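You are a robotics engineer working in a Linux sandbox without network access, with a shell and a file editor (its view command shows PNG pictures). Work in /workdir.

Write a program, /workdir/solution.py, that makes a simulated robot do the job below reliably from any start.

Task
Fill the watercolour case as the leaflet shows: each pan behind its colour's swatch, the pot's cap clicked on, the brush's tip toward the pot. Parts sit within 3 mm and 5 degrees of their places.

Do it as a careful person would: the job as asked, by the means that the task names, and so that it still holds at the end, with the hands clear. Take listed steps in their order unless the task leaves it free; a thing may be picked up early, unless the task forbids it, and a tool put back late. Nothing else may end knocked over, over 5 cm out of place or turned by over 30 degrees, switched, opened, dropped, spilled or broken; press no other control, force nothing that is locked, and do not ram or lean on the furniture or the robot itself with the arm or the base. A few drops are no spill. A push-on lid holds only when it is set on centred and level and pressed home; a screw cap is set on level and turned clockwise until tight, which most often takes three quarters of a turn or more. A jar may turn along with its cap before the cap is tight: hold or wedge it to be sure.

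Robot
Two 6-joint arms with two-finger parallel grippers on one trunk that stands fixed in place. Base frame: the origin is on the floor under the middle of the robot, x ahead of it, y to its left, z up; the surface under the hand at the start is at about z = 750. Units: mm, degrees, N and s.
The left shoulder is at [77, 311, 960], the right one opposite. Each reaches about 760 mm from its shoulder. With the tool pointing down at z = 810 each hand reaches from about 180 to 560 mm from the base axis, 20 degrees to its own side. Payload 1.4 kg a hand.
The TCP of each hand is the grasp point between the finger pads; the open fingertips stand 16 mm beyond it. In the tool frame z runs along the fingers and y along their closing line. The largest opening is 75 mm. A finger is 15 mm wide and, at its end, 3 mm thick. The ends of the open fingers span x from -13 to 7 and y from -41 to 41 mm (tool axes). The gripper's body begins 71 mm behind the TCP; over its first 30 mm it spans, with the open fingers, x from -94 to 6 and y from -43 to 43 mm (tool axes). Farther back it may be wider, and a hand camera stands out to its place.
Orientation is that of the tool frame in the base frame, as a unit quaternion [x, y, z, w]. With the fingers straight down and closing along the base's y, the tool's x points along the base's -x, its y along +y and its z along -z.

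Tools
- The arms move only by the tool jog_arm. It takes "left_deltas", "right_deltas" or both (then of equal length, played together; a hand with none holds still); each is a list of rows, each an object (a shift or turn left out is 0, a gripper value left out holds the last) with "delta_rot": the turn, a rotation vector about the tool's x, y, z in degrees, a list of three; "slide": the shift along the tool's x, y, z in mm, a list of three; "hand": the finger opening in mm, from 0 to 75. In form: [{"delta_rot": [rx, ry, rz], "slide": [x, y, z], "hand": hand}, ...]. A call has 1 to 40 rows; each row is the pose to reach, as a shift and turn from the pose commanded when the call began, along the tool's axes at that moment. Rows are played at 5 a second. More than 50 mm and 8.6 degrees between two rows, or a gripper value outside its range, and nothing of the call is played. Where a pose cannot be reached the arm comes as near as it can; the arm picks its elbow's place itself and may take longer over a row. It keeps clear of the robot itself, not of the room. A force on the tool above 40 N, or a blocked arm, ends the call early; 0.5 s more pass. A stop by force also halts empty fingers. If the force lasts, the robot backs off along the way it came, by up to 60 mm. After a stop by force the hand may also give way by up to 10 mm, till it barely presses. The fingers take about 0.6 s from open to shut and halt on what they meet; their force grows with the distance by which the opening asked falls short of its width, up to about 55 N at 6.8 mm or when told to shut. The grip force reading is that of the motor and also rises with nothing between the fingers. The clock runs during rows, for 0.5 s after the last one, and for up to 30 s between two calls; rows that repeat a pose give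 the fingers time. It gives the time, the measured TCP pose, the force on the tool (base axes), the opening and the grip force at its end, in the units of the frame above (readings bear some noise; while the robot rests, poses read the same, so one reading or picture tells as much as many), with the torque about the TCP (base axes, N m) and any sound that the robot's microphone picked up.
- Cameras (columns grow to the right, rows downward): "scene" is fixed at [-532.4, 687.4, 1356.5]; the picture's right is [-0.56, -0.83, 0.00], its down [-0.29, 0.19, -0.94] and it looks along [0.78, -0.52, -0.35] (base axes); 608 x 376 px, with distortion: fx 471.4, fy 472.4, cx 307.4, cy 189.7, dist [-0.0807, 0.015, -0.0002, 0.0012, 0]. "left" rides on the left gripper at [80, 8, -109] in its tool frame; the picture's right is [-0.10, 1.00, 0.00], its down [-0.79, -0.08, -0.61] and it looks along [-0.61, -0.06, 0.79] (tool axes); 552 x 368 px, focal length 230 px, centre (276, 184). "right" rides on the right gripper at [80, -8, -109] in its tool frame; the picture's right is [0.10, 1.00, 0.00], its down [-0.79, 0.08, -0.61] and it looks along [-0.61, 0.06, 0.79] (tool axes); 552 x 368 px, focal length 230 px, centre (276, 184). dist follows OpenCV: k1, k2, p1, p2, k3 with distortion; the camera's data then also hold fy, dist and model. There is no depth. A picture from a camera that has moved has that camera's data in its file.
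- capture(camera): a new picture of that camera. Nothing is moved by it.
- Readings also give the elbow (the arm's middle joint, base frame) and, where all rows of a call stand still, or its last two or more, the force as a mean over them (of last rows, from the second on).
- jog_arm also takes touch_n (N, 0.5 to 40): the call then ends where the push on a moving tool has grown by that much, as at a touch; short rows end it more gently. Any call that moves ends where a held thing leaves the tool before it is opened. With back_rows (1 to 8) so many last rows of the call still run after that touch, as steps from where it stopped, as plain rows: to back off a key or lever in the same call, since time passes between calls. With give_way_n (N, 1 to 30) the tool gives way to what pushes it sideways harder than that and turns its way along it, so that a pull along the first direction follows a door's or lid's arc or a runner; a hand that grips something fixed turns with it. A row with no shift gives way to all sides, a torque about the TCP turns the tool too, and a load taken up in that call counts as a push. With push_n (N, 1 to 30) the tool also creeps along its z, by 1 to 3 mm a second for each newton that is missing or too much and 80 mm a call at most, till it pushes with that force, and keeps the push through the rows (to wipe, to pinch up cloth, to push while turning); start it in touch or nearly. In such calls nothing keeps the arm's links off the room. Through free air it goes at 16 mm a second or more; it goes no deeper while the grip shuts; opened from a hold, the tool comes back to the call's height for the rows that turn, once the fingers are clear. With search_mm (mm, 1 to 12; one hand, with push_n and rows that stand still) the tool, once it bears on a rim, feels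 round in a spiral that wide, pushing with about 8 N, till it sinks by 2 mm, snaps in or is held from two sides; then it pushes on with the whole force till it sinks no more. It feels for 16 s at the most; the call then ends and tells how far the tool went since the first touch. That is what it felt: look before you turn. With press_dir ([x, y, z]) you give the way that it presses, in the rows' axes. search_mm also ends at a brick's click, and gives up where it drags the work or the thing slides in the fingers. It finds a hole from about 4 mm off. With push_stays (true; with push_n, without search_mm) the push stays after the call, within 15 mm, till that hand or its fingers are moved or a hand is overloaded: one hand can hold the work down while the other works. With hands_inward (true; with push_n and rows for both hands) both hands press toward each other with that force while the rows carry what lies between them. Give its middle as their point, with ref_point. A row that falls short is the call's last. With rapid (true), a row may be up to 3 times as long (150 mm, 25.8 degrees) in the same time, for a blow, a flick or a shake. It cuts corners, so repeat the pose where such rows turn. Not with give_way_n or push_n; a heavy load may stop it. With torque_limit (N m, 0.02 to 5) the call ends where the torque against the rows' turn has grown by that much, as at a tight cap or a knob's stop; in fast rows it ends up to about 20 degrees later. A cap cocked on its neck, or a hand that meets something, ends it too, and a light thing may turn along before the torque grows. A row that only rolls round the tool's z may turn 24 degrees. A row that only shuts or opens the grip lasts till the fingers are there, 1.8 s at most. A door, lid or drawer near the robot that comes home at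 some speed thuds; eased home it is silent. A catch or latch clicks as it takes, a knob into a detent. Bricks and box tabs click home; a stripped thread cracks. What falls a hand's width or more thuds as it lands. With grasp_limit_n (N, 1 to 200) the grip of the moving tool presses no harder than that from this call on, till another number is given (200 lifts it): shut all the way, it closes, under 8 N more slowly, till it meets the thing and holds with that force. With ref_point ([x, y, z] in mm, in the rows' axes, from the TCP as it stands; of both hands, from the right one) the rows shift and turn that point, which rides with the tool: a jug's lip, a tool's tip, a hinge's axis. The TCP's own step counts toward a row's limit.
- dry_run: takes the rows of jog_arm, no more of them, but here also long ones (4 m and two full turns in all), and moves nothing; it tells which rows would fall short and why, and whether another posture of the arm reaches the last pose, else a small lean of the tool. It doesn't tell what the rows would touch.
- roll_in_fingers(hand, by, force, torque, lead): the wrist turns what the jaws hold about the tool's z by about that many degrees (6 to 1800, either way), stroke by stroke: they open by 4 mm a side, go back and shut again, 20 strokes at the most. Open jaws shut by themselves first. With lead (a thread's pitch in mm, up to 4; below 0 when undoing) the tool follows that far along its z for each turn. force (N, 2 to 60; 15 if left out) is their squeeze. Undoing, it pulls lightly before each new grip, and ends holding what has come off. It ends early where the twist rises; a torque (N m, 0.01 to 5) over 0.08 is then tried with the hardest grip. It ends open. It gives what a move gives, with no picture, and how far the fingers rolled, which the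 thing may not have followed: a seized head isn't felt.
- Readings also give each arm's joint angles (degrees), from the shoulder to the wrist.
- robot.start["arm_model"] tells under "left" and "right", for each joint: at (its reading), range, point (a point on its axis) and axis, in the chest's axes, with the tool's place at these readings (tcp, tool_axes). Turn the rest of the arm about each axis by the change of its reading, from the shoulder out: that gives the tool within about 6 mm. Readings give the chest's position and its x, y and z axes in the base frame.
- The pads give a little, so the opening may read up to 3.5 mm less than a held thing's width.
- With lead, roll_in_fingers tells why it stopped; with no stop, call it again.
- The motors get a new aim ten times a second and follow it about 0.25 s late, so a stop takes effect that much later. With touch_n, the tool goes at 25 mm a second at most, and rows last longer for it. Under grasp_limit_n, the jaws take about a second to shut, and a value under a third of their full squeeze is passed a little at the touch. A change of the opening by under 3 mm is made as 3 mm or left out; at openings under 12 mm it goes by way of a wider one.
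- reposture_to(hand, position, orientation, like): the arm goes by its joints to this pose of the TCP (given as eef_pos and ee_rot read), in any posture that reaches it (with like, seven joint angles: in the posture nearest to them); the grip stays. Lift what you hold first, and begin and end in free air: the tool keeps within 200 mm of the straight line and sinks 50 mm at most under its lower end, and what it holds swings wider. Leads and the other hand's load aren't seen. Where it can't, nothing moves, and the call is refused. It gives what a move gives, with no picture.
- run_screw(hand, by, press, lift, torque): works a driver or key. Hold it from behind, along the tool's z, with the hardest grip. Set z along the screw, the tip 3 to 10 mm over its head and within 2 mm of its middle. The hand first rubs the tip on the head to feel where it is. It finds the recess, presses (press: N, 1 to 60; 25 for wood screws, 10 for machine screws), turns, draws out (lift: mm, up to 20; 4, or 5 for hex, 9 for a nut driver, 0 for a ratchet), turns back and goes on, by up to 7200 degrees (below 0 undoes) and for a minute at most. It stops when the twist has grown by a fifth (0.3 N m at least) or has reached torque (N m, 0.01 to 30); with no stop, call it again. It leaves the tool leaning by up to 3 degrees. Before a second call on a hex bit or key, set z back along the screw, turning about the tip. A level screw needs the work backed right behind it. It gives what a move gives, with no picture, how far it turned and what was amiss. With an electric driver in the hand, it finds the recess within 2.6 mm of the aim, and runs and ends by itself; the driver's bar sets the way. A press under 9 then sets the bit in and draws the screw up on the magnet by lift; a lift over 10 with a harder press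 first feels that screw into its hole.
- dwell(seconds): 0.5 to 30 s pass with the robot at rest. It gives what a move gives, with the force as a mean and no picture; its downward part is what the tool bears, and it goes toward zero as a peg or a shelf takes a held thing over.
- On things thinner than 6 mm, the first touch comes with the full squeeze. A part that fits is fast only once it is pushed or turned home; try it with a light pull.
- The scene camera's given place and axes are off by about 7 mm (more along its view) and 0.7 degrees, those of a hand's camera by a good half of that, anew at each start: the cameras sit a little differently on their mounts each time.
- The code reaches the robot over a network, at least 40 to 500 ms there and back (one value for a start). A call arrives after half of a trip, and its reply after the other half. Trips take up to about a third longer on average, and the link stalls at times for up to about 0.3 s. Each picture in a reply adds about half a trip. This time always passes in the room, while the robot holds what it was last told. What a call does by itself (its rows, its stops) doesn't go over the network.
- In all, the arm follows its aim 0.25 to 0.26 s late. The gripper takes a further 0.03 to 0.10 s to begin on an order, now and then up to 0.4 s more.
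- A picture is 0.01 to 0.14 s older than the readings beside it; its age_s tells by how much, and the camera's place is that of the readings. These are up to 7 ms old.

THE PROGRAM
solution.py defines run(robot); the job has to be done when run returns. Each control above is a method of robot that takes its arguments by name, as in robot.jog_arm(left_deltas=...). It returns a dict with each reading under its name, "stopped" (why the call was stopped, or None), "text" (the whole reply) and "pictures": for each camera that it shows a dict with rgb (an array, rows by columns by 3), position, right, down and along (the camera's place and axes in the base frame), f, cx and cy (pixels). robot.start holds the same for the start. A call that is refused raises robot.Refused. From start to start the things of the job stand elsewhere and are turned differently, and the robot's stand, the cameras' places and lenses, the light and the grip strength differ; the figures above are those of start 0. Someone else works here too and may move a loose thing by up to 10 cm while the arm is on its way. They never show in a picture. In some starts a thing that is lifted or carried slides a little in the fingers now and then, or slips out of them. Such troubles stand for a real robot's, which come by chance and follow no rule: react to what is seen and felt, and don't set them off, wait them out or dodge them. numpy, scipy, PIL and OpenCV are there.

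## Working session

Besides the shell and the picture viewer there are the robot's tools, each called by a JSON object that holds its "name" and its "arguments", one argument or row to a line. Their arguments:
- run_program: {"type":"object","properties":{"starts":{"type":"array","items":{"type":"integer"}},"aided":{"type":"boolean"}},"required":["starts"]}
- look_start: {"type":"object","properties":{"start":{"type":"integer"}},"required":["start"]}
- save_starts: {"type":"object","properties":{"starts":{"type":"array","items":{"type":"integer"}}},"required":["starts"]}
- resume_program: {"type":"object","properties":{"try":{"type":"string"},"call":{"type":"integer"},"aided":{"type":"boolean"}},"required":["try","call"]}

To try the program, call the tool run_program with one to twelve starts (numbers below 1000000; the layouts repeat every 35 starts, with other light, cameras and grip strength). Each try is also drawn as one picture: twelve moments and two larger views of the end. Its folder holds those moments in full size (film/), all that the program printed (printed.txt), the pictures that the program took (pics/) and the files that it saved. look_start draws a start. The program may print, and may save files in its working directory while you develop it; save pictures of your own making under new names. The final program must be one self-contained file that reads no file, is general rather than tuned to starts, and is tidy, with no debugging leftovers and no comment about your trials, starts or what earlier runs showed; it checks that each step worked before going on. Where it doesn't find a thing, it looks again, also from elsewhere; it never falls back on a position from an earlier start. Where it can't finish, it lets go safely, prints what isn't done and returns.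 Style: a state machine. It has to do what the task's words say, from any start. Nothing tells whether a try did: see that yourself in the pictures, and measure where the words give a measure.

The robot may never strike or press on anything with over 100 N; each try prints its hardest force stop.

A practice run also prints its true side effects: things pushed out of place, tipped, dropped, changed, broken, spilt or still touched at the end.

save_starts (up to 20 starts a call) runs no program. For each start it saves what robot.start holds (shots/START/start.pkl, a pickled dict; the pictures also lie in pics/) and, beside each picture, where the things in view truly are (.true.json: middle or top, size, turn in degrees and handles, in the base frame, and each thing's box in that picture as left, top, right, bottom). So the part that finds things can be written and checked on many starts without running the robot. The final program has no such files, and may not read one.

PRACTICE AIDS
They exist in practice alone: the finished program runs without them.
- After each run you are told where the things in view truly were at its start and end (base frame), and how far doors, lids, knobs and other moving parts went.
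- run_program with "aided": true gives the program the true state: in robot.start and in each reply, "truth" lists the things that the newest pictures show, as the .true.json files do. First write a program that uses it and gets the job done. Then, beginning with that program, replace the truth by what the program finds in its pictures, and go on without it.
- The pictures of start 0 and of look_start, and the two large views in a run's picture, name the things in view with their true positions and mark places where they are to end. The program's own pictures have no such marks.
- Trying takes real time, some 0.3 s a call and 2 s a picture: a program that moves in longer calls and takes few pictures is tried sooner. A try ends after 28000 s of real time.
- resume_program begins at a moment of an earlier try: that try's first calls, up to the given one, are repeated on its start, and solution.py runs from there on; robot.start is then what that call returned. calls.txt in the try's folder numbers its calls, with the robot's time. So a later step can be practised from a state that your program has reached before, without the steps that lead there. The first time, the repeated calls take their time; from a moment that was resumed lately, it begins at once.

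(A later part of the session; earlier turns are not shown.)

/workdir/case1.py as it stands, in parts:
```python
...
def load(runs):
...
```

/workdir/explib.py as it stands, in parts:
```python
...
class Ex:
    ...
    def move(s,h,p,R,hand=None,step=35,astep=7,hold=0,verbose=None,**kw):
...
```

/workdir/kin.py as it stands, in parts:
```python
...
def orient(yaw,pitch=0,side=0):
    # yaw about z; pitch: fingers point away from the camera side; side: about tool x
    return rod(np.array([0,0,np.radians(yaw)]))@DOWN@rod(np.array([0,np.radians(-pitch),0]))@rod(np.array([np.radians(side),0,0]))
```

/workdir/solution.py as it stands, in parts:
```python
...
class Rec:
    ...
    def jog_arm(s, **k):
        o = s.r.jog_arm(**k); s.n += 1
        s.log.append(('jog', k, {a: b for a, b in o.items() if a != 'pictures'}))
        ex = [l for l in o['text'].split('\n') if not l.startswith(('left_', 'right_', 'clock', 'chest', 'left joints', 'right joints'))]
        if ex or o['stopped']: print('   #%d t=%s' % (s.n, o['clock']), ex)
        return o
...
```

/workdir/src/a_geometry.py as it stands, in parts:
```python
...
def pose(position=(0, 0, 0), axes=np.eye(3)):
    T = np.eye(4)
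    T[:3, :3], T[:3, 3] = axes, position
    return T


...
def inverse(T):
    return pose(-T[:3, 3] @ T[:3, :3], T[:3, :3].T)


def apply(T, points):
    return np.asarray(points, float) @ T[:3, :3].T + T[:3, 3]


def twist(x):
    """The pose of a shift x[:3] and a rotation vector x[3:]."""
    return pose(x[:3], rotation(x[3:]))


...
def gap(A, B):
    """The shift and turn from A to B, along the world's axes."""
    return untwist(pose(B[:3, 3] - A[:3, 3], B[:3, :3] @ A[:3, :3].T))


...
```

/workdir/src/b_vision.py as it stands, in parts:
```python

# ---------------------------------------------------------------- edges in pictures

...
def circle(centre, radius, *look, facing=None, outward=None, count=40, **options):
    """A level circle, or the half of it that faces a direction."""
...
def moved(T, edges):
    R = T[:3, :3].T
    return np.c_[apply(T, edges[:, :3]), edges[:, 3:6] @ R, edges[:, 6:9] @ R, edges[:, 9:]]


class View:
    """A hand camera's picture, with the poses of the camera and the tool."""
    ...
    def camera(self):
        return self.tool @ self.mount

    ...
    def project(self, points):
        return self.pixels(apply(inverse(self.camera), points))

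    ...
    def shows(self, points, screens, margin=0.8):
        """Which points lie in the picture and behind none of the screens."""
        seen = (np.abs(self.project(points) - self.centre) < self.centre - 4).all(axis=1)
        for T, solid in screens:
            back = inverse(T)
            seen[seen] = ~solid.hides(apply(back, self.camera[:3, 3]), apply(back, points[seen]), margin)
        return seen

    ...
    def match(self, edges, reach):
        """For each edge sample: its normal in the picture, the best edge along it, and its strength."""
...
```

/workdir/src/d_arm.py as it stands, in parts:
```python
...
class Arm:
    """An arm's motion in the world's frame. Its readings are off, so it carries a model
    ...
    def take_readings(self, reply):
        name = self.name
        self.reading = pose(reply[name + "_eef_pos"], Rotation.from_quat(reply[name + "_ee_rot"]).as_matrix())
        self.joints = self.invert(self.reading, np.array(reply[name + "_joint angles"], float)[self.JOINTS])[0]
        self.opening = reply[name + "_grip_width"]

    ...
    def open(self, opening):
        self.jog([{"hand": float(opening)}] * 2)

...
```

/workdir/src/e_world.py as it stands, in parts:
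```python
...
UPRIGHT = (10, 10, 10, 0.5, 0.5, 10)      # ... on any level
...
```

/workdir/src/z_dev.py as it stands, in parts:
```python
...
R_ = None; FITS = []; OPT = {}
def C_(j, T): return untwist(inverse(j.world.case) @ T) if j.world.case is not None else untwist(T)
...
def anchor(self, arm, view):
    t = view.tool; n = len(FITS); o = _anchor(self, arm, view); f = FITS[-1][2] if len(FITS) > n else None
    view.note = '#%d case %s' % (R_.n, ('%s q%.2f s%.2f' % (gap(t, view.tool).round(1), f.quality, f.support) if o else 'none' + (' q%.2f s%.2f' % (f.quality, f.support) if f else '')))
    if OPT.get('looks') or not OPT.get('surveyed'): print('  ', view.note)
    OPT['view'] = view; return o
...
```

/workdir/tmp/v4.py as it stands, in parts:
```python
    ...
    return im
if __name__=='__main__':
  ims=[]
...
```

```bash
cd /workdir && head -62 runs/007_start4/printed.txt | cut -c1-200; cat > tmp/jogs.py <<'E'
import sys,pickle,numpy as np
exec(open('/workdir/src/a_geometry.py').read())
np.set_printoptions(precision=1,suppress=True,linewidth=200)
start,log=pickle.load(open(f'/workdir/runs/{sys.argv[1]}/rec.pkl','rb')); a,b=int(sys.argv[2]),int(sys.argv[3])
P=lambda r,h:pose(r[h+'_eef_pos'],Rotation.from_quat(r[h+'_ee_rot']).as_matrix())
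last=start; cmd={h:P(start,h) for h in('left','right')}
for i,(k,arg,rep) in enumerate(log,1):
    if k!='jog': continue
    h='left' if 'left_deltas' in arg else 'right'; r=arg[h+'_deltas'][-1]; D=twist(np.r_[r.get('slide',[0,0,0]),r.get('delta_rot',[0,0,0])])
    c0=cmd[h]; cmd[h]=c0@D
    if a<=i<=b: print(i,h,len(arg[h+'_deltas']),'ask',gap(c0,cmd[h]),'got',gap(P(last,h),P(rep,h)),'cmd-read',gap(P(rep,h),cmd[h])[:3],'F',rep[h+'_force'],'w',rep[h+'_grip_width'],rep[h+'_gripper_force'],np.array(rep[h+'_joint angles'])[[0,1,3,4,5,6]])
    last=rep
E
python tmp/jogs.py 007_start4 40 92
```

```text
== SURVEY None #0
   mount q0.88
   #9 case [-2.1 -8.7 -1.7  3.5 -0.9 -0. ] q0.98 s0.75
   #11 case [-0.2  0.7  0.6 -0.4 -0.5  0.1] q0.93 s0.76
   #13 case [ 0.1 -1.8  1.2 -0.3  0.  -0.1] q0.95 s0.82
   #15 case [ 1.4  1.5  3.6 -0.4  0.2  0.2] q0.81 s0.48
   #17 case none
   #19 case none
   mount q0.88
   #29 case [-3.9 -6.8  2.7 -0.3 -1.7  0.2] q0.93 s0.77
   #31 case [ 0.8 -0.  -0.1 -0.2 -0.1 -0.1] q0.90 s0.71
   #33 case [ 1.1  1.5 -0.3  0.1 -0.2  0.1] q0.95 s0.74
   #35 case [ 1.6  0.4  0.   0.2 -0.3 -0. ] q0.79 s0.55
   #37 case none q0.29 s0.18
   #39 case none
left err [ -0.32  -0.44   0.13   1.23   2.97  -1.26  -3.83 -21.85  -3.69] n 3 mount [-3.82  1.7   0.21 -0.12  0.15 -0.27]
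right err [  1.16  -0.67   0.55  -1.05   1.66   0.25  -1.93 -12.57  -1.77] n 3 mount [-0.14 -2.03  5.24 -0.07 -0.24 -0.03]
   yellow pan None
   beige pan (array([-82.2 , 264.14,  -8.3 ,   0.66]), 3, np.float64(0.35))
   orange pan None
   red pan (array([ -1.02, 328.26,  -7.35,   6.84]), 4, np.float64(0.55))
   pink pan (array([-82.51, 198.06,  -8.69, 169.79]), 3, np.float64(0.68))
   purple pan (array([  -2.15, -262.17,   -8.37,    8.14]), 2, np.float64(0.54))
   blue pan (array([ -1.57, 261.83,  -7.6 , 175.77]), 4, np.float64(0.69))
   teal pan (array([  -2.  , -328.85,   -8.36,  177.9 ]), 1, np.float64(0.59))
   green pan (array([ -70.66, -180.05,   -8.34,  166.31]), 2, np.float64(0.48))
   brown pan (array([ -1.82, 195.69,  -8.37,   5.54]), 4, np.float64(0.51))
   grey pan (array([ -83.62, -262.11,   -8.11,  172.  ]), 2, np.float64(0.88))
   black pan (array([-81.91, 330.84,  -7.86, 170.78]), 1, np.float64(0.45))
   water pot (array([  97.82, -211.98,  -18.5 ,   47.97]), 3, False)
   pot cap (array([  95.85, -302.  ,  -18.5 ,  134.15]), 4, False)
   brush (array([ 99.81, 257.42,   8.48, -91.24]), 1, False)
   things 13
== SEARCH yellow pan #39
== PLAN beige pan #39
   plan left cost 1.6 pitch 12 [-1.95  0.   27.23] open 41 spare False [0. 0. 0.] [0. 0. 0.] cpu 0.2
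== PICK beige pan #39
   #42 case [-0.5  0.9  3.7 -0.6 -0.3  0.3] q0.77 s0.43 reloc True [-81.97 263.29  -6.72   1.09] q1.00 freez -5.7 miss [-0.3 -2.3 47.4 -0.6 -0.1 -0.1]
   #44 case [-1.9  2.2  1.1  0.2  0.   0.2] q0.66 s0.30 reloc True [-83.58 264.48  -5.5    1.11] q0.89 freez -4.8 miss [-0.5 -2.  15.1 -0.1  0.2 -0.2]
   #46 case none q0.28 s0.10 reloc True [-83.53 264.74  -5.43   0.67] q0.74 freez -4.2 miss [-0.2  1.5  0.9  0.1 -0.3  0.6]
   #48 case none q0.46 s0.16 hold [-0.6  0.  -0.8  0.   1.2  0.2] q0.89 w 26.2 at [-107.5  182.3   -4.5   -0.    -1.1    1.2]
== PUT beige pan #49
   #51 case [-0.2  0.7 -0.5 -0.1 -0.1  0. ] q0.92 s0.40 hold [-0.8  0.  -0.7  0.2  1.5  0.3] q0.91 w 26.2 at [ 0.5 -0.4 27.3 -0.5 -0.7 -0.2]
   #53 case [-0.2  0.2  0.1 -0.1  0.2 -0.1] q0.91 s0.39 hold [-1.  -0.  -0.6  0.   1.6 -0. ] q0.87 w 26.2 at [0.2 0.2 7.6 0.1 0.2 0.4]
   #55 case [ 0.1  0.4 -0.  -0.1 -0.   0.1] q0.89 s0.37 hold [-0.7  0.1 -0.8  0.1  1.5  0.2] q0.87 w 26.2 at [-1.1  0.3  1.4  0.1  0.5  0.2]
== CHECK beige pan #58
   check [-0.87  0.34  0.72  0.01 -0.53 -0.11] q1.00 -> CHOOSE
== SEARCH orange pan #59
== PLAN red pan #59
   plan left cost 2.5 pitch 18 [-3.55  0.   26.94] open 41 spare False [0. 0. 0.] [0. 0. 0.] cpu 0.3
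== PICK red pan #59
   #61 case none reloc True [ -1.83 329.48  -8.36   6.81] q1.00 freez -8.2 miss [ 0.6 -0.8 47.5  0.5 -0.4 -0.1]
   #63 case none reloc True [ -1.96 330.21  -8.5    6.95] q1.00 freez -8.5 miss [ 2.1  0.9 16.8 -0.2  0.2 -0.3]
   #65 case none reloc True [ -1.71 329.31  -8.6    6.86] q0.89 freez -8.8 miss [-0.1  0.5  0.2 -0.2 -0.1  0.2]
   #67 case none hold [-0.6 -0.1 -0.6 -0.4  0.6 -0.1] q1.00 w 26.2 at [-24.5 312.4  -8.3   0.5  -1.2   7. ]
== PUT red pan #68
   #70 case [-1.3  0.9 -1.9  0.1  0.2 -0. ] q0.90 s0.44 hold [-0.7 -0.1 -0.6 -0.4  0.5 -0.1] q1.00 w 26.2 at [ 1.2 -0.6 25.8  0.   0.3 -0.3]
   #72 case [ 0.1 -0.2  0.6  0.1 -0.1 -0. ] q0.89 s0.44 hold [-0.3 -0.1 -0.9 -0.3  0.2  0.2] q1.00 w 26.2 at [-2.5  1.5  8.1 -0.1  0.3 -0.2]
   #74 case [ 0.8  1.4  0.1 -0.1 -0.1  0.1] q0.89 s0.43 hold [-0.  -0.  -0.8 -0.1 -0.2 -0. ] q1.00 w 26.2 at [ 1.3  0.4  9.4 -0.3  0.1  0.5]
   #76 case [ 0.3  0.8 -0.2  0.   0.1  0.1] q0.89 s0.43 hold [-0.2 -0.  -1.  -0.1  0.3  0.1] q1.00 w 26.2 at [-0.5  1.5  5.2 -0.  -0.3 -0.1]
   #78 case [ 0.3 -0.5  1.1 -0.1 -0.1  0.1] q0.89 s0.43 hold [-0.3  0.  -0.8 -0.1  0.1 -0. ] q0.94 w 26.2 at [ 1.4  0.2 10.   0.   0.1  0. ]
   #80 case [-0.2  0.4 -0.9  0.1  0.   0. ] q0.90 s0.44 hold [-0.8  0.1 -0.6  0.1  0.6 -0. ] q1.00 w 26.2 at [-0.6  0.1  4.8 -0.  -0.  -0.1]
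40 right 21 ask [-264.9 -174.8   70.5    1.1   17.1    0.6] got [-264.4 -174.7   70.1    1.1   16.8    0.5] cmd-read [-0.4  1.3  0.5] F [2.4, -0.7, 0.3] w 74.9 0.0 [-17.    4.4 106.8  69.8  88.3 -16.1]
41 left 14 ask [ 122.9  -91.1 -117.6   -0.1  -11.     2. ] got [ 123.1  -89.3 -117.6   -0.2  -11.     2. ] cmd-read [-0.  -0.5 -0.3] F [0.4, -0.1, 0.6] w 40.7 0.0 [ -3.7  26.  106.1  35.1  86.5  -1. ]
43 left 4 ask [  6.5  -2.4 -30.8   0.5  -0.    0.2] got [  6.5  -1.4 -31.6   0.3  -0.2  -0.2] cmd-read [ 0.  -1.5  0.4] F [-0.4, 1.6, 1.1] w 40.7 0.0 [ -3.4  30.5 107.4  29.   86.8  -0.9]
45 left 4 ask [  3.5  -1.8 -14.8   0.1   0.2   0.2] got [  3.2  -3.1 -13.9   0.1   0.4   0.3] cmd-read [ 0.4 -0.2 -0.5] F [-0.9, -0.1, 1.5] w 40.7 0.1 [ -2.8  33.  107.   27.1  87.2   0. ]
47 left 3 ask [0. 0. 0. 0. 0. 0.] got [ 0.   0.1 -0.7 -0.   0.2  0.1] cmd-read [ 0.4 -0.3  0.2] F [-3.4, -0.3, 0.2] w 26.2 16.2 [ -2.8  33.3 106.7  27.3  87.2   0. ]
49 left 6 ask [ 0.4 -0.4 32.5 -0.   0.  -0. ] got [-0.3 -0.4 32.6  0.2  0.1  0. ] cmd-read [ 1.  -0.3  0.1] F [-1.3, -0.6, -0.7] w 26.2 16.0 [ -2.7  29.5 104.2  33.8  87.4   0.1]
50 left 16 ask [ 105.5 -178.9    3.2   -0.8    1.8   -0.7] got [ 105.6 -179.8    4.    -1.     1.5   -0.8] cmd-read [ 0.9  0.7 -0.7] F [-4.8, 0.6, -0.7] w 26.2 15.8 [17.9 61.9 45.7 60.9 90.5 19.7]
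52 left 5 ask [ -0.4   0.3 -19.9   0.5   0.7   0.2] got [  0.    0.1 -19.7   0.5   0.8   0.4] cmd-read [ 0.5  0.8 -0.9] F [-2.9, 1.1, 0.6] w 26.2 15.6 [17.9 64.4 45.3 59.9 90.7 19.9]
54 left 3 ask [-0.4 -0.1 -6.4 -0.1 -0.2 -0.4] got [-1.  -0.3 -6.5  0.1  0.2 -0.1] cmd-read [ 1.1  1.  -0.8] F [0.2, -0.2, 0.3] w 26.2 16.0 [18.  64.7 46.2 58.9 90.6 19.9]
56 left 2 ask [0. 0. 0. 0. 0. 0.] got [ 0.5  0.4 -2.1 -0.1 -0.2 -0. ] cmd-read [0.6 0.6 1.3] F [5.5, -1.4, 0.6] w 29.3 0.1 [17.9 64.4 47.2 57.8 90.6 19.9]
57 left 6 ask [ 0.  -0.2 18.  -0.   0.  -0. ] got [ 1.2 -1.5 18.9 -0.2 -0.4 -0.1] cmd-read [-0.5  2.   0.4] F [-1.4, 0.8, 0.4] w 29.3 0.2 [18.  63.6 44.5 61.  90.6 19.9]
58 left 4 ask [-3.5 -0.3 19.7  0.   0.   0. ] got [-4.5  0.6 18.7  0.1  0.5 -0.1] cmd-read [0.4 1.1 1.4] F [0.0, 1.1, -1.1] w 50.5 0.0 [18.1 62.4 42.6 64.7 90.6 19.9]
60 left 17 ask [-35.1 247.9   0.4   0.9  -9.    6.7] got [-36.3 249.9   1.2   1.1  -8.7   6.8] cmd-read [ 1.6 -0.9  0.6] F [2.3, 0.4, -0.2] w 40.7 0.0 [-11.2  37.4  88.3  35.6  86.6  -2.2]
62 left 4 ask [  8.9   0.8 -30.1  -0.4  -0.4  -0.1] got [ 10.2   0.8 -28.9  -0.5  -0.9  -0.3] cmd-read [ 0.3 -1.  -0.6] F [-3.8, 0.0, -0.5] w 40.7 0.0 [-11.3  41.6  88.2  30.8  85.8  -2.4]
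64 left 4 ask [  3.1   1.3 -16.7   0.1   0.2   0.3] got [  3.2  -0.2 -16.6  -0.1   0.3   0.3] cmd-read [ 0.2  0.6 -0.7] F [-2.9, -0.1, 0.1] w 40.7 0.1 [-11.2  44.   88.1  28.5  85.9  -2. ]
66 left 3 ask [0. 0. 0. 0. 0. 0.] got [ 0.6  0.4 -0.5  0.1 -0.2 -0.1] cmd-read [-0.4  0.2 -0.2] F [2.3, 1.3, 0.6] w 26.2 16.0 [-11.2  44.1  88.2  28.3  85.9  -2.1]
68 left 6 ask [ 0.3 -0.  35.6  0.  -0.   0. ] got [-1.7  0.3 34.7  0.1  0.3  0.2] cmd-read [ 1.7 -0.2  0.8] F [-4.0, -1.4, -1.9] w 26.2 16.2 [-11.3  40.5  85.7  34.5  86.1  -2. ]
69 left 20 ask [  24.6 -313.9   -0.4   -0.9    2.4   -7.2] got [  27.7 -315.3    0.6   -1.     2.3   -7.5] cmd-read [-1.4  1.2 -0.2] F [8.3, -2.8, 0.5] w 26.2 16.0 [25.1 61.8 46.2 55.  94.  25.9]
71 left 5 ask [ -1.3   0.6 -18.3  -0.   -0.2   0.3] got [ -3.5   2.2 -18.5  -0.1  -0.1   0.5] cmd-read [ 0.8 -0.4 -0. ] F [4.4, -3.1, -0.4] w 26.2 15.7 [25.1 61.  52.  50.  94.2 26.3]
73 left 3 ask [ 2.4 -1.6 -0.6  0.1 -0.3  0.2] got [ 3.  -2.4  1.2  0.1 -0.6  0.4] cmd-read [ 0.1  0.4 -1.8] F [-0.1, -0.3, 0.0] w 26.2 16.5 [25.3 61.4 51.  50.  94.6 26.7]
75 left 3 ask [-1.5 -0.5 -1.9  0.3 -0.1 -0.5] got [-2.3  0.2 -4.2  0.3  0.  -0.4] cmd-read [ 1.  -0.3  0.4] F [4.1, -1.5, -0.4] w 26.2 15.9 [25.4 61.2 52.3 49.1 94.8 26.3]
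77 left 3 ask [ 0.7 -1.6  2.3  0.   0.3  0.1] got [ 1.7 -0.9  4.   0.1  0.2 -0.1] cmd-read [ 0.  -1.  -1.2] F [-8.9, 4.8, -1.1] w 26.2 15.9 [25.4 62.  49.7 51.1 94.8 26.3]
79 left 3 ask [-1.6 -0.2 -2.5 -0.  -0.1 -0. ] got [-2.1 -0.5 -4.2  0.1  0.3 -0.1] cmd-read [ 0.6 -0.6  0.4] F [3.0, -1.3, 0.6] w 26.2 16.2 [25.6 62.2 50.4 50.6 94.7 26.3]
81 left 3 ask [ 0.6 -0.2  2.7  0.   0.   0.1] got [ 0.5 -0.7  2.8 -0.1 -0.1 -0. ] cmd-read [ 0.7 -0.1  0.3] F [5.9, -2.6, 0.1] w 26.2 15.7 [25.6 62.1 50.  51.  94.7 26.3]
83 left 3 ask [ 0.3  0.4 -5.9 -0.2 -0.1  0. ] got [-0.5  1.  -4.2  0.1 -0.1  0.2] cmd-read [ 1.5 -0.7 -1.4] F [2.4, -1.1, 0.2] w 26.2 15.4 [25.6 61.9 51.2 49.9 95.  26.6]
85 left 3 ask [ 1.5  0.4 -2.5 -0.3  0.2 -0.3] got [ 0.8  1.7 -2.  -0.1  0.1 -0.2] cmd-read [ 2.2 -2.  -1.9] F [0.6, -0.2, 0.2] w 26.2 15.7 [25.3 62.  51.5 49.4 94.6 26. ]
87 left 2 ask [0. 0. 0. 0. 0. 0.] got [ 0.3 -0.8 -0.6 -0.1 -0.1 -0. ] cmd-read [ 1.9 -1.2 -1.3] F [-4.0, 2.6, -0.8] w 29.3 0.1 [25.4 62.2 51.3 49.4 94.6 26. ]
88 left 6 ask [ 0.5  0.1 19.2  0.  -0.  -0. ] got [ 2.5 -0.2 17.2 -0.1 -0.2 -0. ] cmd-read [-0.2 -0.9  0.7] F [-0.8, 0.4, -1.1] w 29.3 0.2 [25.3 61.7 48.5 52.4 94.6 26. ]
89 left 4 ask [-5.7  0.1 20.3  0.   0.   0. ] got [-5.2 -0.9 20.9 -0.1  0.1 -0.1] cmd-read [-0.6  0.1  0. ] F [2.2, -0.4, -0.3] w 50.2 0.0 [25.6 59.5 47.8 55.4 94.4 26.2]
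91 left 24 ask [-236.8  336.7  112.6    1.    15.5   -0.7] got [-238.   335.7  112.8    1.2   15.3   -0.2] cmd-read [ 0.5  1.1 -0.2] F [2.5, 0.8, 0.5] w 50.2 0.1 [-21.1   5.6 105.4  67.7  87.2 -19.7]
92 left 2 ask [0. 0. 0. 0. 0. 0.] got [0. 0. 0. 0. 0. 0.] cmd-read [ 0.5  1.1 -0.2] F [2.5, 1.1, 0.2] w 50.2 0.1 [-21.1   5.6 105.4  67.7  87.2 -19.7]
```

```bash
cd /workdir && cat kin.py explib.py > solution.py && cat >> solution.py <<'E'

def run(robot):
    e=Ex(robot); h='left'; R=orient(0,22); rng=np.random.default_rng(1)
    p=np.array([540,80,850.]); out=[]
    def err(): pm,Rm=e.pose(h); return pm-e.cmd[h][0]
    def zero(n=1): e.last=robot.jog_arm(left_deltas=[{'slide':[0,0,0]}]*n); return err()
    e.move(h,p+[0,0,20],R,hold=2)
    for name,f in (('zero1',lambda:zero(1)),('zero5',lambda:zero(5)),('dwell',lambda:(setattr(e,'last',robot.dwell(seconds=1)),err())[1])):
        for k in range(2):
            e.move(h,p+[0,0,20],R,hold=2); e.move(h,p,R,step=8); s=[err()]+[f() for i in range(8)]
            print(name,' '.join(str(np.round(x,1)) for x in s))
    for step,hold in ((20,0),(8,0),(8,2),(8,6),(3,0),(3,2),(1,0),(1,2)):
        s=[];t=[]
        for k in range(8):
            q=p+rng.uniform(-30,30,3)*[1,1,0]
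            e.move(h,q+[0,0,20],R,hold=2); e.move(h,q,R,step=step,hold=hold); s.append(err()); e.move(h,q-[0,0,6],R,step=step,hold=hold); t.append(err())
        print('step',step,'hold',hold,'mean',np.mean(s,0),'std',np.std(s,0),'then 6 more: mean',np.mean(t,0),'std',np.std(t,0),'change',np.std(np.array(t)-s,0))
E
```

```text
(no output)
```

{"name": "run_program", "arguments": {
  "starts": [4]
}}

```text
start 4: the program ran to its end; ended at 410 s after 253 calls; force stops 0; side effects: none; picture: runs/008_start4/film.png
truly, at the start (base frame, mm): yellow paint pan middle [506.0, -145.0, 769.0], turned -3.0 degrees; beige paint pan middle [440.0, 312.0, 769.0], turned -89.0 degrees; orange paint pan middle [440.0, -279.0, 769.0], turned -87.0 degrees; red paint pan middle [520.0, 379.0, 769.0], turned -83.0 degrees; pink paint pan middle [440.0, 245.0, 769.0], turned -100.0 degrees; purple paint pan middle [520.0, -212.0, 769.0], turned -82.0 degrees; blue paint pan middle [520.0, 312.0, 769.0], turned -94.0 degrees; teal paint pan middle [520.0, -279.0, 769.0], turned -92.0 degrees; green paint pan middle [453.0, -129.0, 769.0], turned 76.0 degrees; grey paint pan middle [440.0, -212.0, 769.0], turned -98.0 degrees; black paint pan middle [440.0, 379.0, 769.0], turned -99.0 degrees; water pot middle [610.0, -165.0, 782.0], turned -90.0 degrees; mop brush middle [620.0, 307.0, 778.0], turned 54.0 degrees; pot cap middle [610.0, -250.0, 767.0], turned -90.0 degrees; purple sea sketch middle [306.0, -375.0, 619.0], turned -90.0 degrees; blue t-shirt middle [392.0, 841.0, 760.0], its own corners (two of the hem, then the upper outer ends) [[192.0, 992.0, 752.0], [215.0, 680.0, 752.0], [505.0, 629.0, 754.0], [489.0, 1014.0, 751.0]], the middle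 of its top edge [500.0, 841.0, 752.0], 56% lying open
truly, at the end (base frame, mm): yellow paint pan middle [506.0, -145.0, 769.0], turned -3.0 degrees; beige paint pan middle [440.0, 312.0, 769.0], turned -89.0 degrees; orange paint pan middle [440.0, -279.0, 769.0], turned -87.0 degrees; red paint pan middle [520.0, 379.0, 769.0], turned -83.0 degrees; pink paint pan middle [440.0, 245.0, 769.0], turned -100.0 degrees; purple paint pan middle [520.0, -212.0, 769.0], turned -82.0 degrees; blue paint pan middle [520.0, 312.0, 769.0], turned -94.0 degrees; teal paint pan middle [520.0, -279.0, 769.0], turned -92.0 degrees; green paint pan middle [453.0, -129.0, 769.0], turned 76.0 degrees; grey paint pan middle [440.0, -212.0, 769.0], turned -98.0 degrees; black paint pan middle [440.0, 379.0, 769.0], turned -99.0 degrees; water pot middle [610.0, -165.0, 782.0], turned -90.0 degrees; mop brush middle [620.0, 307.0, 778.0], turned 54.0 degrees; pot cap middle [610.0, -250.0, 767.0], turned -90.0 degrees; watercolour case middle [520.0, 50.0, 775.0], turned -90.0 degrees; watercolour work board middle [545.0, 50.0, 766.0], turned -90.0 degrees
zero1 [ 0.  -0.8  3.6] [-0.1 -0.9  3.6] [-0.1 -0.8  3.5] [-0.1 -0.8  3.5] [-0.1 -0.8  3.4] [-0.2 -0.8  3.4] [ 0.2 -0.5  3.2] [ 0.1 -0.7  3.1] [ 0.1 -0.7  3.1]
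zero1 [1.2 0.4 2.1] [1.1 0.3 2.3] [1.1 0.3 2.2] [1.1 0.3 2.2] [1.  0.3 2.1] [1.  0.3 2.1] [1.  0.3 2. ] [1.  0.3 2. ] [1.  0.4 1.9]
zero5 [-0.1  0.2  0.2] [-0.2  0.3  0. ] [-0.2  0.3 -0.1] [-0.3  0.3 -0.1] [-0.3  0.3 -0.2] [-0.3  0.3 -0.2] [-0.3  0.3 -0.2] [-0.3  0.3 -0.3] [-0.3  0.4 -0.3]
zero5 [-0.6 -0.2  0.6] [-0.6 -0.1  0.6] [-0.7 -0.1  0.6] [-0.7 -0.1  0.6] [-0.7 -0.1  0.5] [-0.7 -0.1  0.5] [-0.7 -0.1  0.5] [-0.7 -0.1  0.5] [-0.7 -0.1  0.5]
dwell [0.3 0.2 1.5] [-0.1  0.1  1.3] [-0.1  0.1  1.2] [-0.1  0.1  1.2] [-0.2  0.1  1.1] [-0.2  0.2  1. ] [-0.2  0.2  1. ] [-0.3  0.3  0.8] [-0.3  0.3  0.8]
dwell [-0.1 -0.1  2.1] [-0.1 -0.1  2.1] [-0.2  0.   2. ] [-0.2  0.   1.9] [-0.2  0.   1.8] [-0.3  0.   1.8] [-0.3  0.   1.7] [-0.3  0.   1.6] [-0.3  0.   1.6]
step 20 hold 0 mean [-0.15 -0.39  1.67] std [1.05 0.81 1.14] then 6 more: mean [-0.27 -0.35  1.31] std [0.9  0.65 0.97] change [0.62 0.32 1.12]
step 8 hold 0 mean [-0.34  0.06  0.49] std [0.78 0.45 1.06] then 6 more: mean [-0.17  0.01  0.76] std [0.67 0.76 0.66] change [0.56 0.4  0.94]
RESYNC None
step 8 hold 2 mean [-0.42 -0.01  0.28] std [0.87 0.78 1.54] then 6 more: mean [-0.47 -0.01  0.17] std [1.41 0.94 1.81] change [0.7  0.4  0.62]
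step 8 hold 6 mean [-3.52  0.58 -1.46] std [0.54 0.51 1.49] then 6 more: mean [-3.58  0.63 -1.47] std [0.49 0.5  1.46] change [0.45 0.45 0.84]
step 3 hold 0 mean [-3.04  0.93 -1.46] std [0.75 0.55 1.09] then 6 more: mean [-2.96  1.19 -1.33] std [0.57 0.81 1.24] change [0.51 0.37 0.42]
step 3 hold 2 mean [-2.93  0.91 -0.95] std [0.58 0.85 1.19] then 6 more: mean [-2.85  0.99 -0.76] std [0.57 0.89 0.91] change [0.5  0.45 0.83]
step 1 hold 0 mean [-2.55  0.87 -1.4 ] std [0.23 0.65 0.84] then 6 more: mean [-2.84  1.09 -1.5 ] std [0.56 0.63 1.18] change [0.64 0.44 0.62]
RESYNC None
step 1 hold 2 mean [-2.69  1.2  -1.45] std [0.45 0.4  1.33] then 6 more: mean [-2.52  1.04 -0.96] std [0.5  0.63 1.26] change [0.62 0.51 1.07]
```

```bash
cd /workdir && cat > replay.py <<'E'
# replay.py run [call numbers to draw...]   env OPT='dict(...)'; uses the current src with the recorded replies
import sys,os,pickle
run_,nums=sys.argv[1],[int(a) for a in sys.argv[2:]]
exec(''.join(open('/workdir/src/'+f).read() for f in sorted(os.listdir('/workdir/src')) if f.endswith('.py')))
start,LOG=pickle.load(open(f'/workdir/runs/{run_}/rec.pkl','rb'))
class End(BaseException): pass
class Fake:
    Refused=RuntimeError
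    def __init__(s): s.start=start; s.i=0; s.last=dict(start)
    def jog_arm(s,**k):
        if s.i<len(LOG) and LOG[s.i][0]=='jog':
            s.last=LOG[s.i][2]; s.i+=1; R_.n=s.i-1; return s.last
        R_.n=s.i-1; return dict(s.last,stopped=None,text='')
    def capture(s,camera):
        while s.i<len(LOG) and LOG[s.i][0]=='jog':
            s.last=LOG[s.i][2]; s.i+=1
            for a in OPT['job'].arms: a.take_readings(s.last)
        if s.i>=len(LOG) or LOG[s.i][1]['camera']!=camera or (nums and s.i>=max(nums)): raise End
        p=dict(LOG[s.i][2]['pic']); p['rgb']=cv2.imdecode(p['rgb'],1); s.i+=1; R_.n=s.i-1
        return dict(pictures={camera:p},truth=LOG[s.i-1][2]['truth'])
def _cap(self):
    p=self.robot.capture(camera=self.name)["pictures"][self.name]; return View(p,self.tool,self.mount,self.opening)
Arm.capture=_cap
OPT.update(replay=1,keep=1); OPT.update(eval(os.environ.get('OPT','{}')))
DRAW={}
_f2=fit
def fit(views,edges_from,guess,slack,*a,**k):
    o=_f2(views,edges_from,guess,slack,*a,**k)
    if R_.n in nums:
        v=views[-1]; sc=float(os.environ.get('SC',1.5)); im=DRAW.setdefault(R_.n,cv2.resize(np.ascontiguousarray(v.rgb[:,:,::-1]),None,fx=sc,fy=sc,interpolation=cv2.INTER_CUBIC))
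        if o.quality>=float(os.environ.get('Q',0.3)) and not (tuple(slack)==UPRIGHT and not os.environ.get('ALL')):
            scr=a[2] if len(a)>2 else k.get('screens',View.hand)
            E=moved(o.pose,edges_from(v,apply(inverse(o.pose),v.camera[:3,3]))); E=E[v.shows(E[:,:3],scr(v))]
            if len(E):
                n,t,s=v.match(E,1.5); uv=v.project(E[:,:3]); ok=(s>0)&(np.abs(((uv-t)*n).sum(1))<0.7)
                for q,g,e in zip(uv,ok,E): cv2.circle(im,tuple(np.round(((q+0.5)*sc-0.5)*4).astype(int)),4,(0,200,0) if g else (0,0,255) if e[13] else (255,0,0),-1,cv2.LINE_AA,2)
        if os.environ.get('V'): print('      fit',edges_from.__qualname__,C_(OPT['job'],o.pose).round(1),'q%.2f s%.2f'%(o.quality,o.support),o.spread.round(2))
    return o
if __name__=='__main__':
    try: run(Fake())
    except End: pass
    if DRAW:
        ims=[]
        for n in sorted(DRAW):
            im=DRAW[n]
            if os.environ.get('CROP'): x0,y0,x1,y1=[int(float(a)*float(os.environ.get('SC',1.5))) for a in os.environ['CROP'].split(',')]; im=im[y0:y1,x0:x1].copy()
            cv2.putText(im,str(n),(5,22),0,0.7,(0,0,255),2); ims.append(im)
        nc=min(len(ims),int(os.environ.get('NC',2)))
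        while len(ims)%nc: ims.append(ims[0]*0)
        cv2.imwrite('/workdir/tmp/a.png',np.vstack([np.hstack(ims[i:i+nc]) for i in range(0,len(ims),nc)]))
E
OPT='dict(only=["yellow","beige","orange","red"])' OMP_NUM_THREADS=1 python replay.py 007_start4 35 37 39 44 86 90 | tail -3
```

```text
== FINISH red pan #90
Not done: yellow pan, orange pan, pink pan, purple pan, blue pan, teal pan, green pan, brown pan, grey pan, black pan, water pot, pot cap, brush
calls 92 pics 40 cpu 5
```

View /workdir/tmp/a.png

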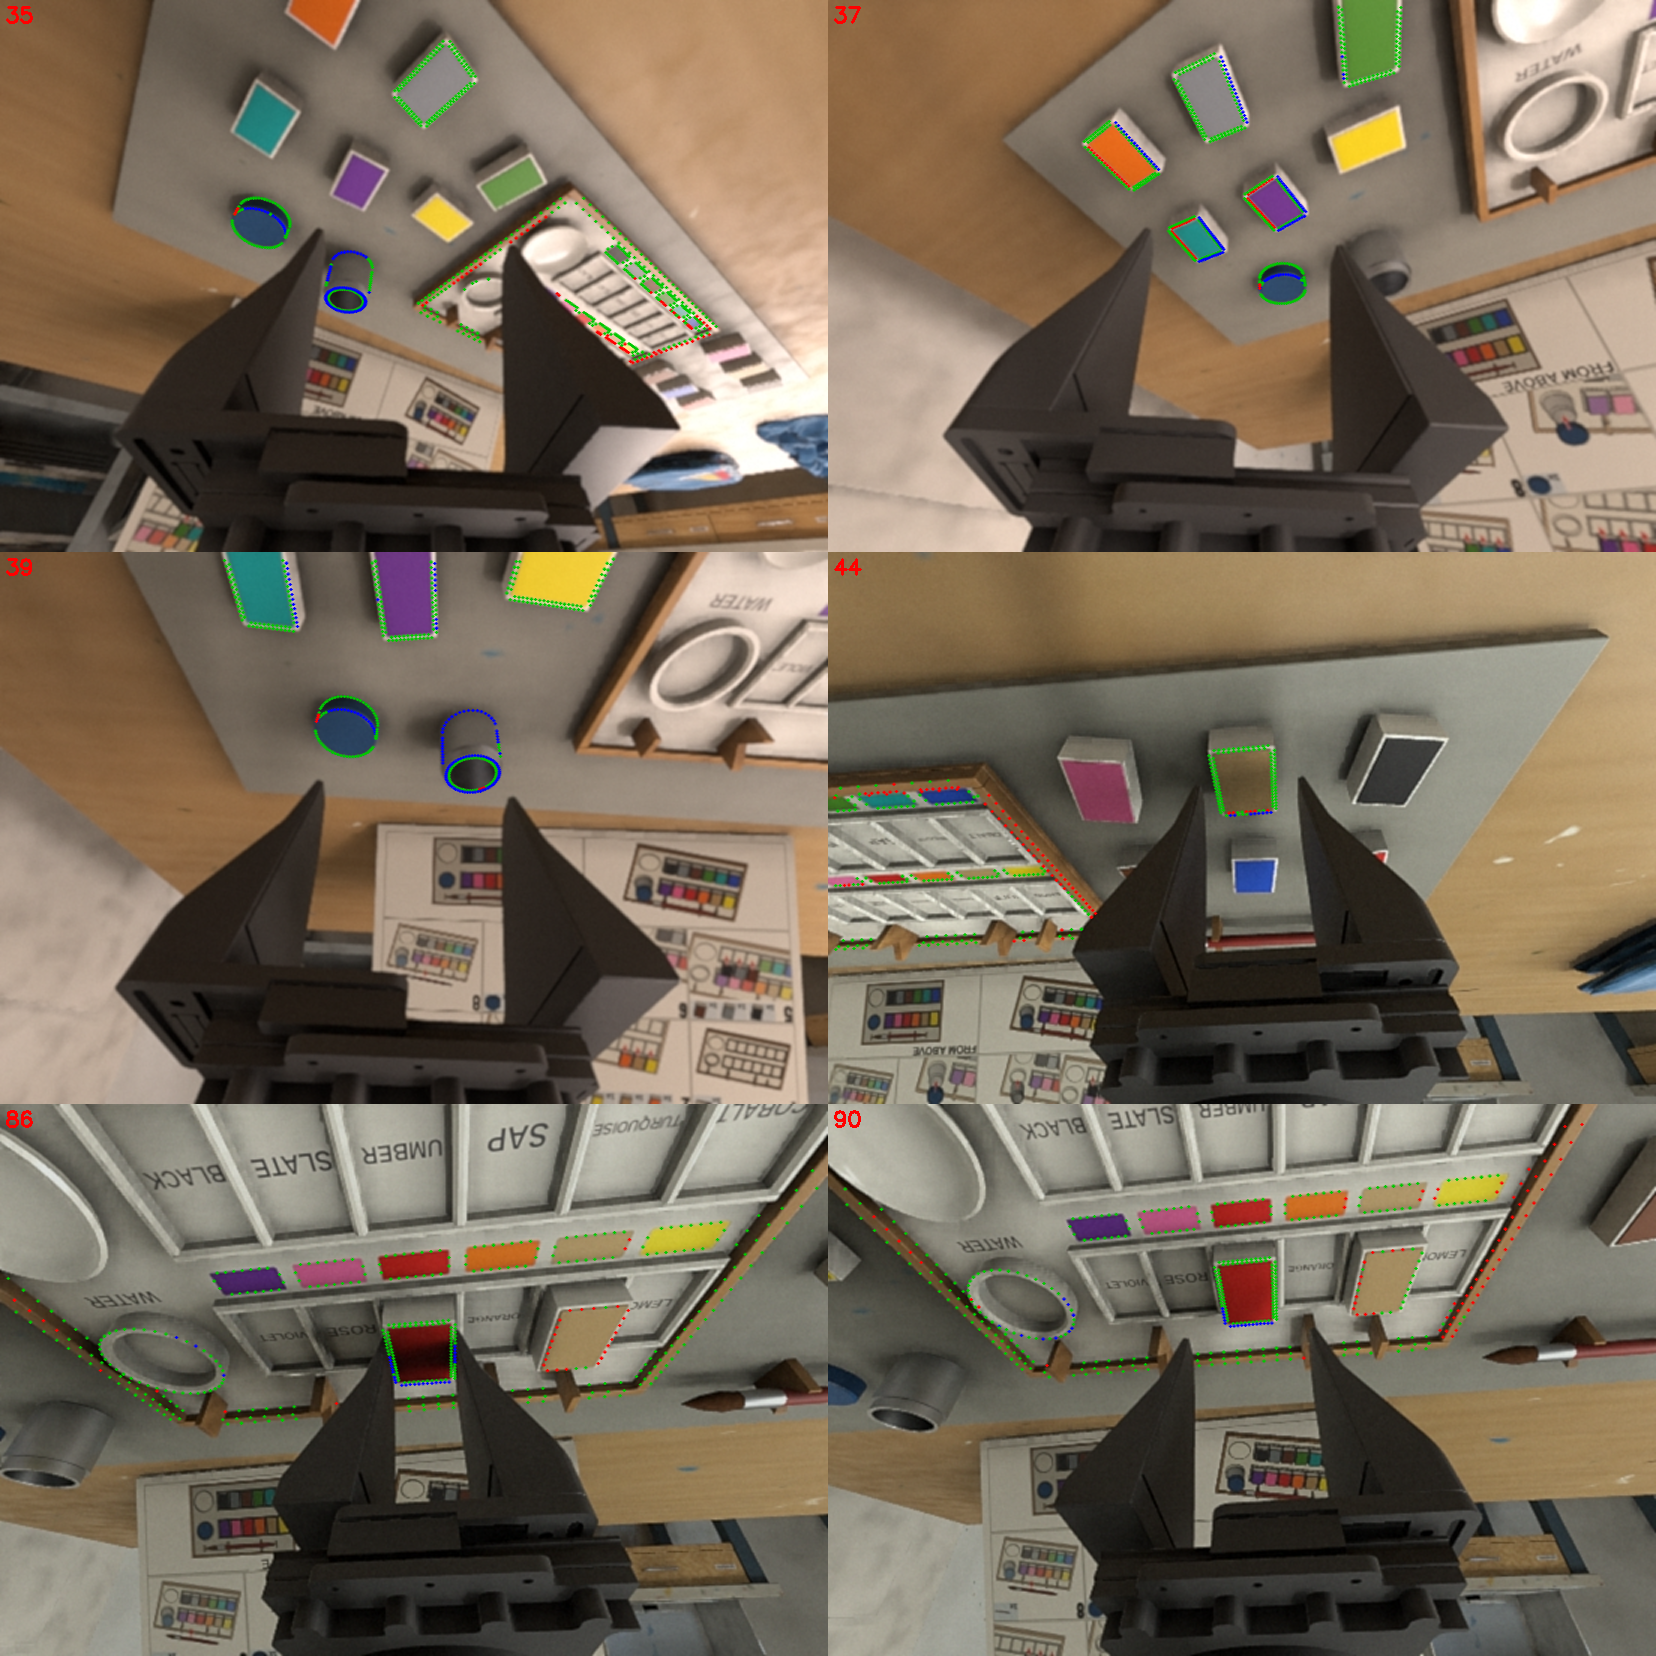

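```bash
cd /workdir && OPT='dict(only=["yellow","beige","orange","red"])' V=1 ALL=1 Q=0 SC=4 CROP=130,20,400,220 OMP_NUM_THREADS=1 python replay.py 007_start4 35 | tail -24
```

```text
   #17 case none
   #19 case none
   mount q0.88
   #29 case [-3.9 -6.8  2.7 -0.3 -1.7  0.2] q0.93 s0.77
   #31 case [ 0.8 -0.  -0.1 -0.2 -0.1 -0.1] q0.90 s0.71
   #33 case [ 1.1  1.5 -0.3  0.1 -0.2  0.1] q0.95 s0.74
      fit World.fit_case.<locals>.edges [-2.2 -0.9 -1.3 -0.2  0.3  0. ] q0.79 s0.55 [0.35 0.37 0.76 0.09 0.14 0.05]
   #35 case [ 1.6  0.4  0.   0.2 -0.3 -0. ] q0.79 s0.55
      fit Pan.edges [ -53.7 -113.5   -2.2    0.    -0.1   24. ] q0.02 s0.02 [1.53 1.76 2.04 0.47 0.47 1.08]
      fit Pan.edges [ -69.3 -183.3   -2.5   -0.    -0.8  166.5] q0.06 s0.06 [0.25 0.55 0.67 0.4  0.45 0.41]
      fit Pan.edges [  -7.4 -264.6    2.1    0.1    0.4    8.7] q0.00 s0.00 [0.65 0.29 0.77 0.45 0.37 0.3 ]
      fit Pan.edges [  -4.3 -327.9   -3.    -0.3   -0.1  178. ] q0.31 s0.31 [0.46 0.19 0.59 0.45 0.34 0.22]
      fit Pan.edges [ -81.2 -262.6   -5.5    0.1   -0.2  172. ] q1.00 s1.00 [0.23 0.25 0.52 0.44 0.45 0.24]
      fit Pan.edges [ -80.6 -262.2   -8.    -0.1   -0.1  172. ] q1.00 s1.00 [0.14 0.16 0.39 0.28 0.28 0.24]
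      fit Pan.edges [  49.3 -101.     4.3   -0.3   -0.3   84.5] q0.06 s0.06 [2.75 3.07 2.71 0.48 0.46 1.16]
      fit Pan.edges [ -18.8 -199.3   -1.5   -0.4   -0.1   86.7] q0.00 s0.00 [0.69 0.6  0.92 0.41 0.4  0.38]
      fit Pan.edges [ 123.3 -201.   -11.6    0.2   -0.4  133.4] q0.31 s0.31 [0.71 2.29 1.8  0.47 0.48 1.24]
      fit Pan.edges [  17.1 -115.1   -1.1   -0.1   -0.2  144.6] q0.00 s0.00 [0.47 4.46 3.47 0.48 0.5  1.52]
      fit Pan.edges [-49.3 -51.8 -13.5  -0.6   2.3 179.9] q0.00 s0.00 [0.36 1.64 1.29 0.38 0.43 0.67]
      fit Pot.edges [  99.2 -209.8  -16.6   -0.2   -0.    50.2] q1.00 s1.00 [2.61 4.41 3.53 0.37 0.39 6.78]
      fit Pot.edges [ 101.8 -208.6  -18.6   -0.1   -0.    52.6] q1.00 s1.00 [0.75 0.4  0.59 0.26 0.27 1.87]
      fit Cap.edges [ 100.3 -298.7  -19.7    0.     0.5   16.8] q0.91 s0.91 [0.84 1.84 0.85 0.44 0.43 9.8 ]
      fit Cap.edges [  99.3 -298.8  -18.7   -0.     0.2   21. ] q0.92 s0.92 [0.6  0.17 0.59 0.29 0.28 2.16]
calls 36 pics 16 cpu 3
```

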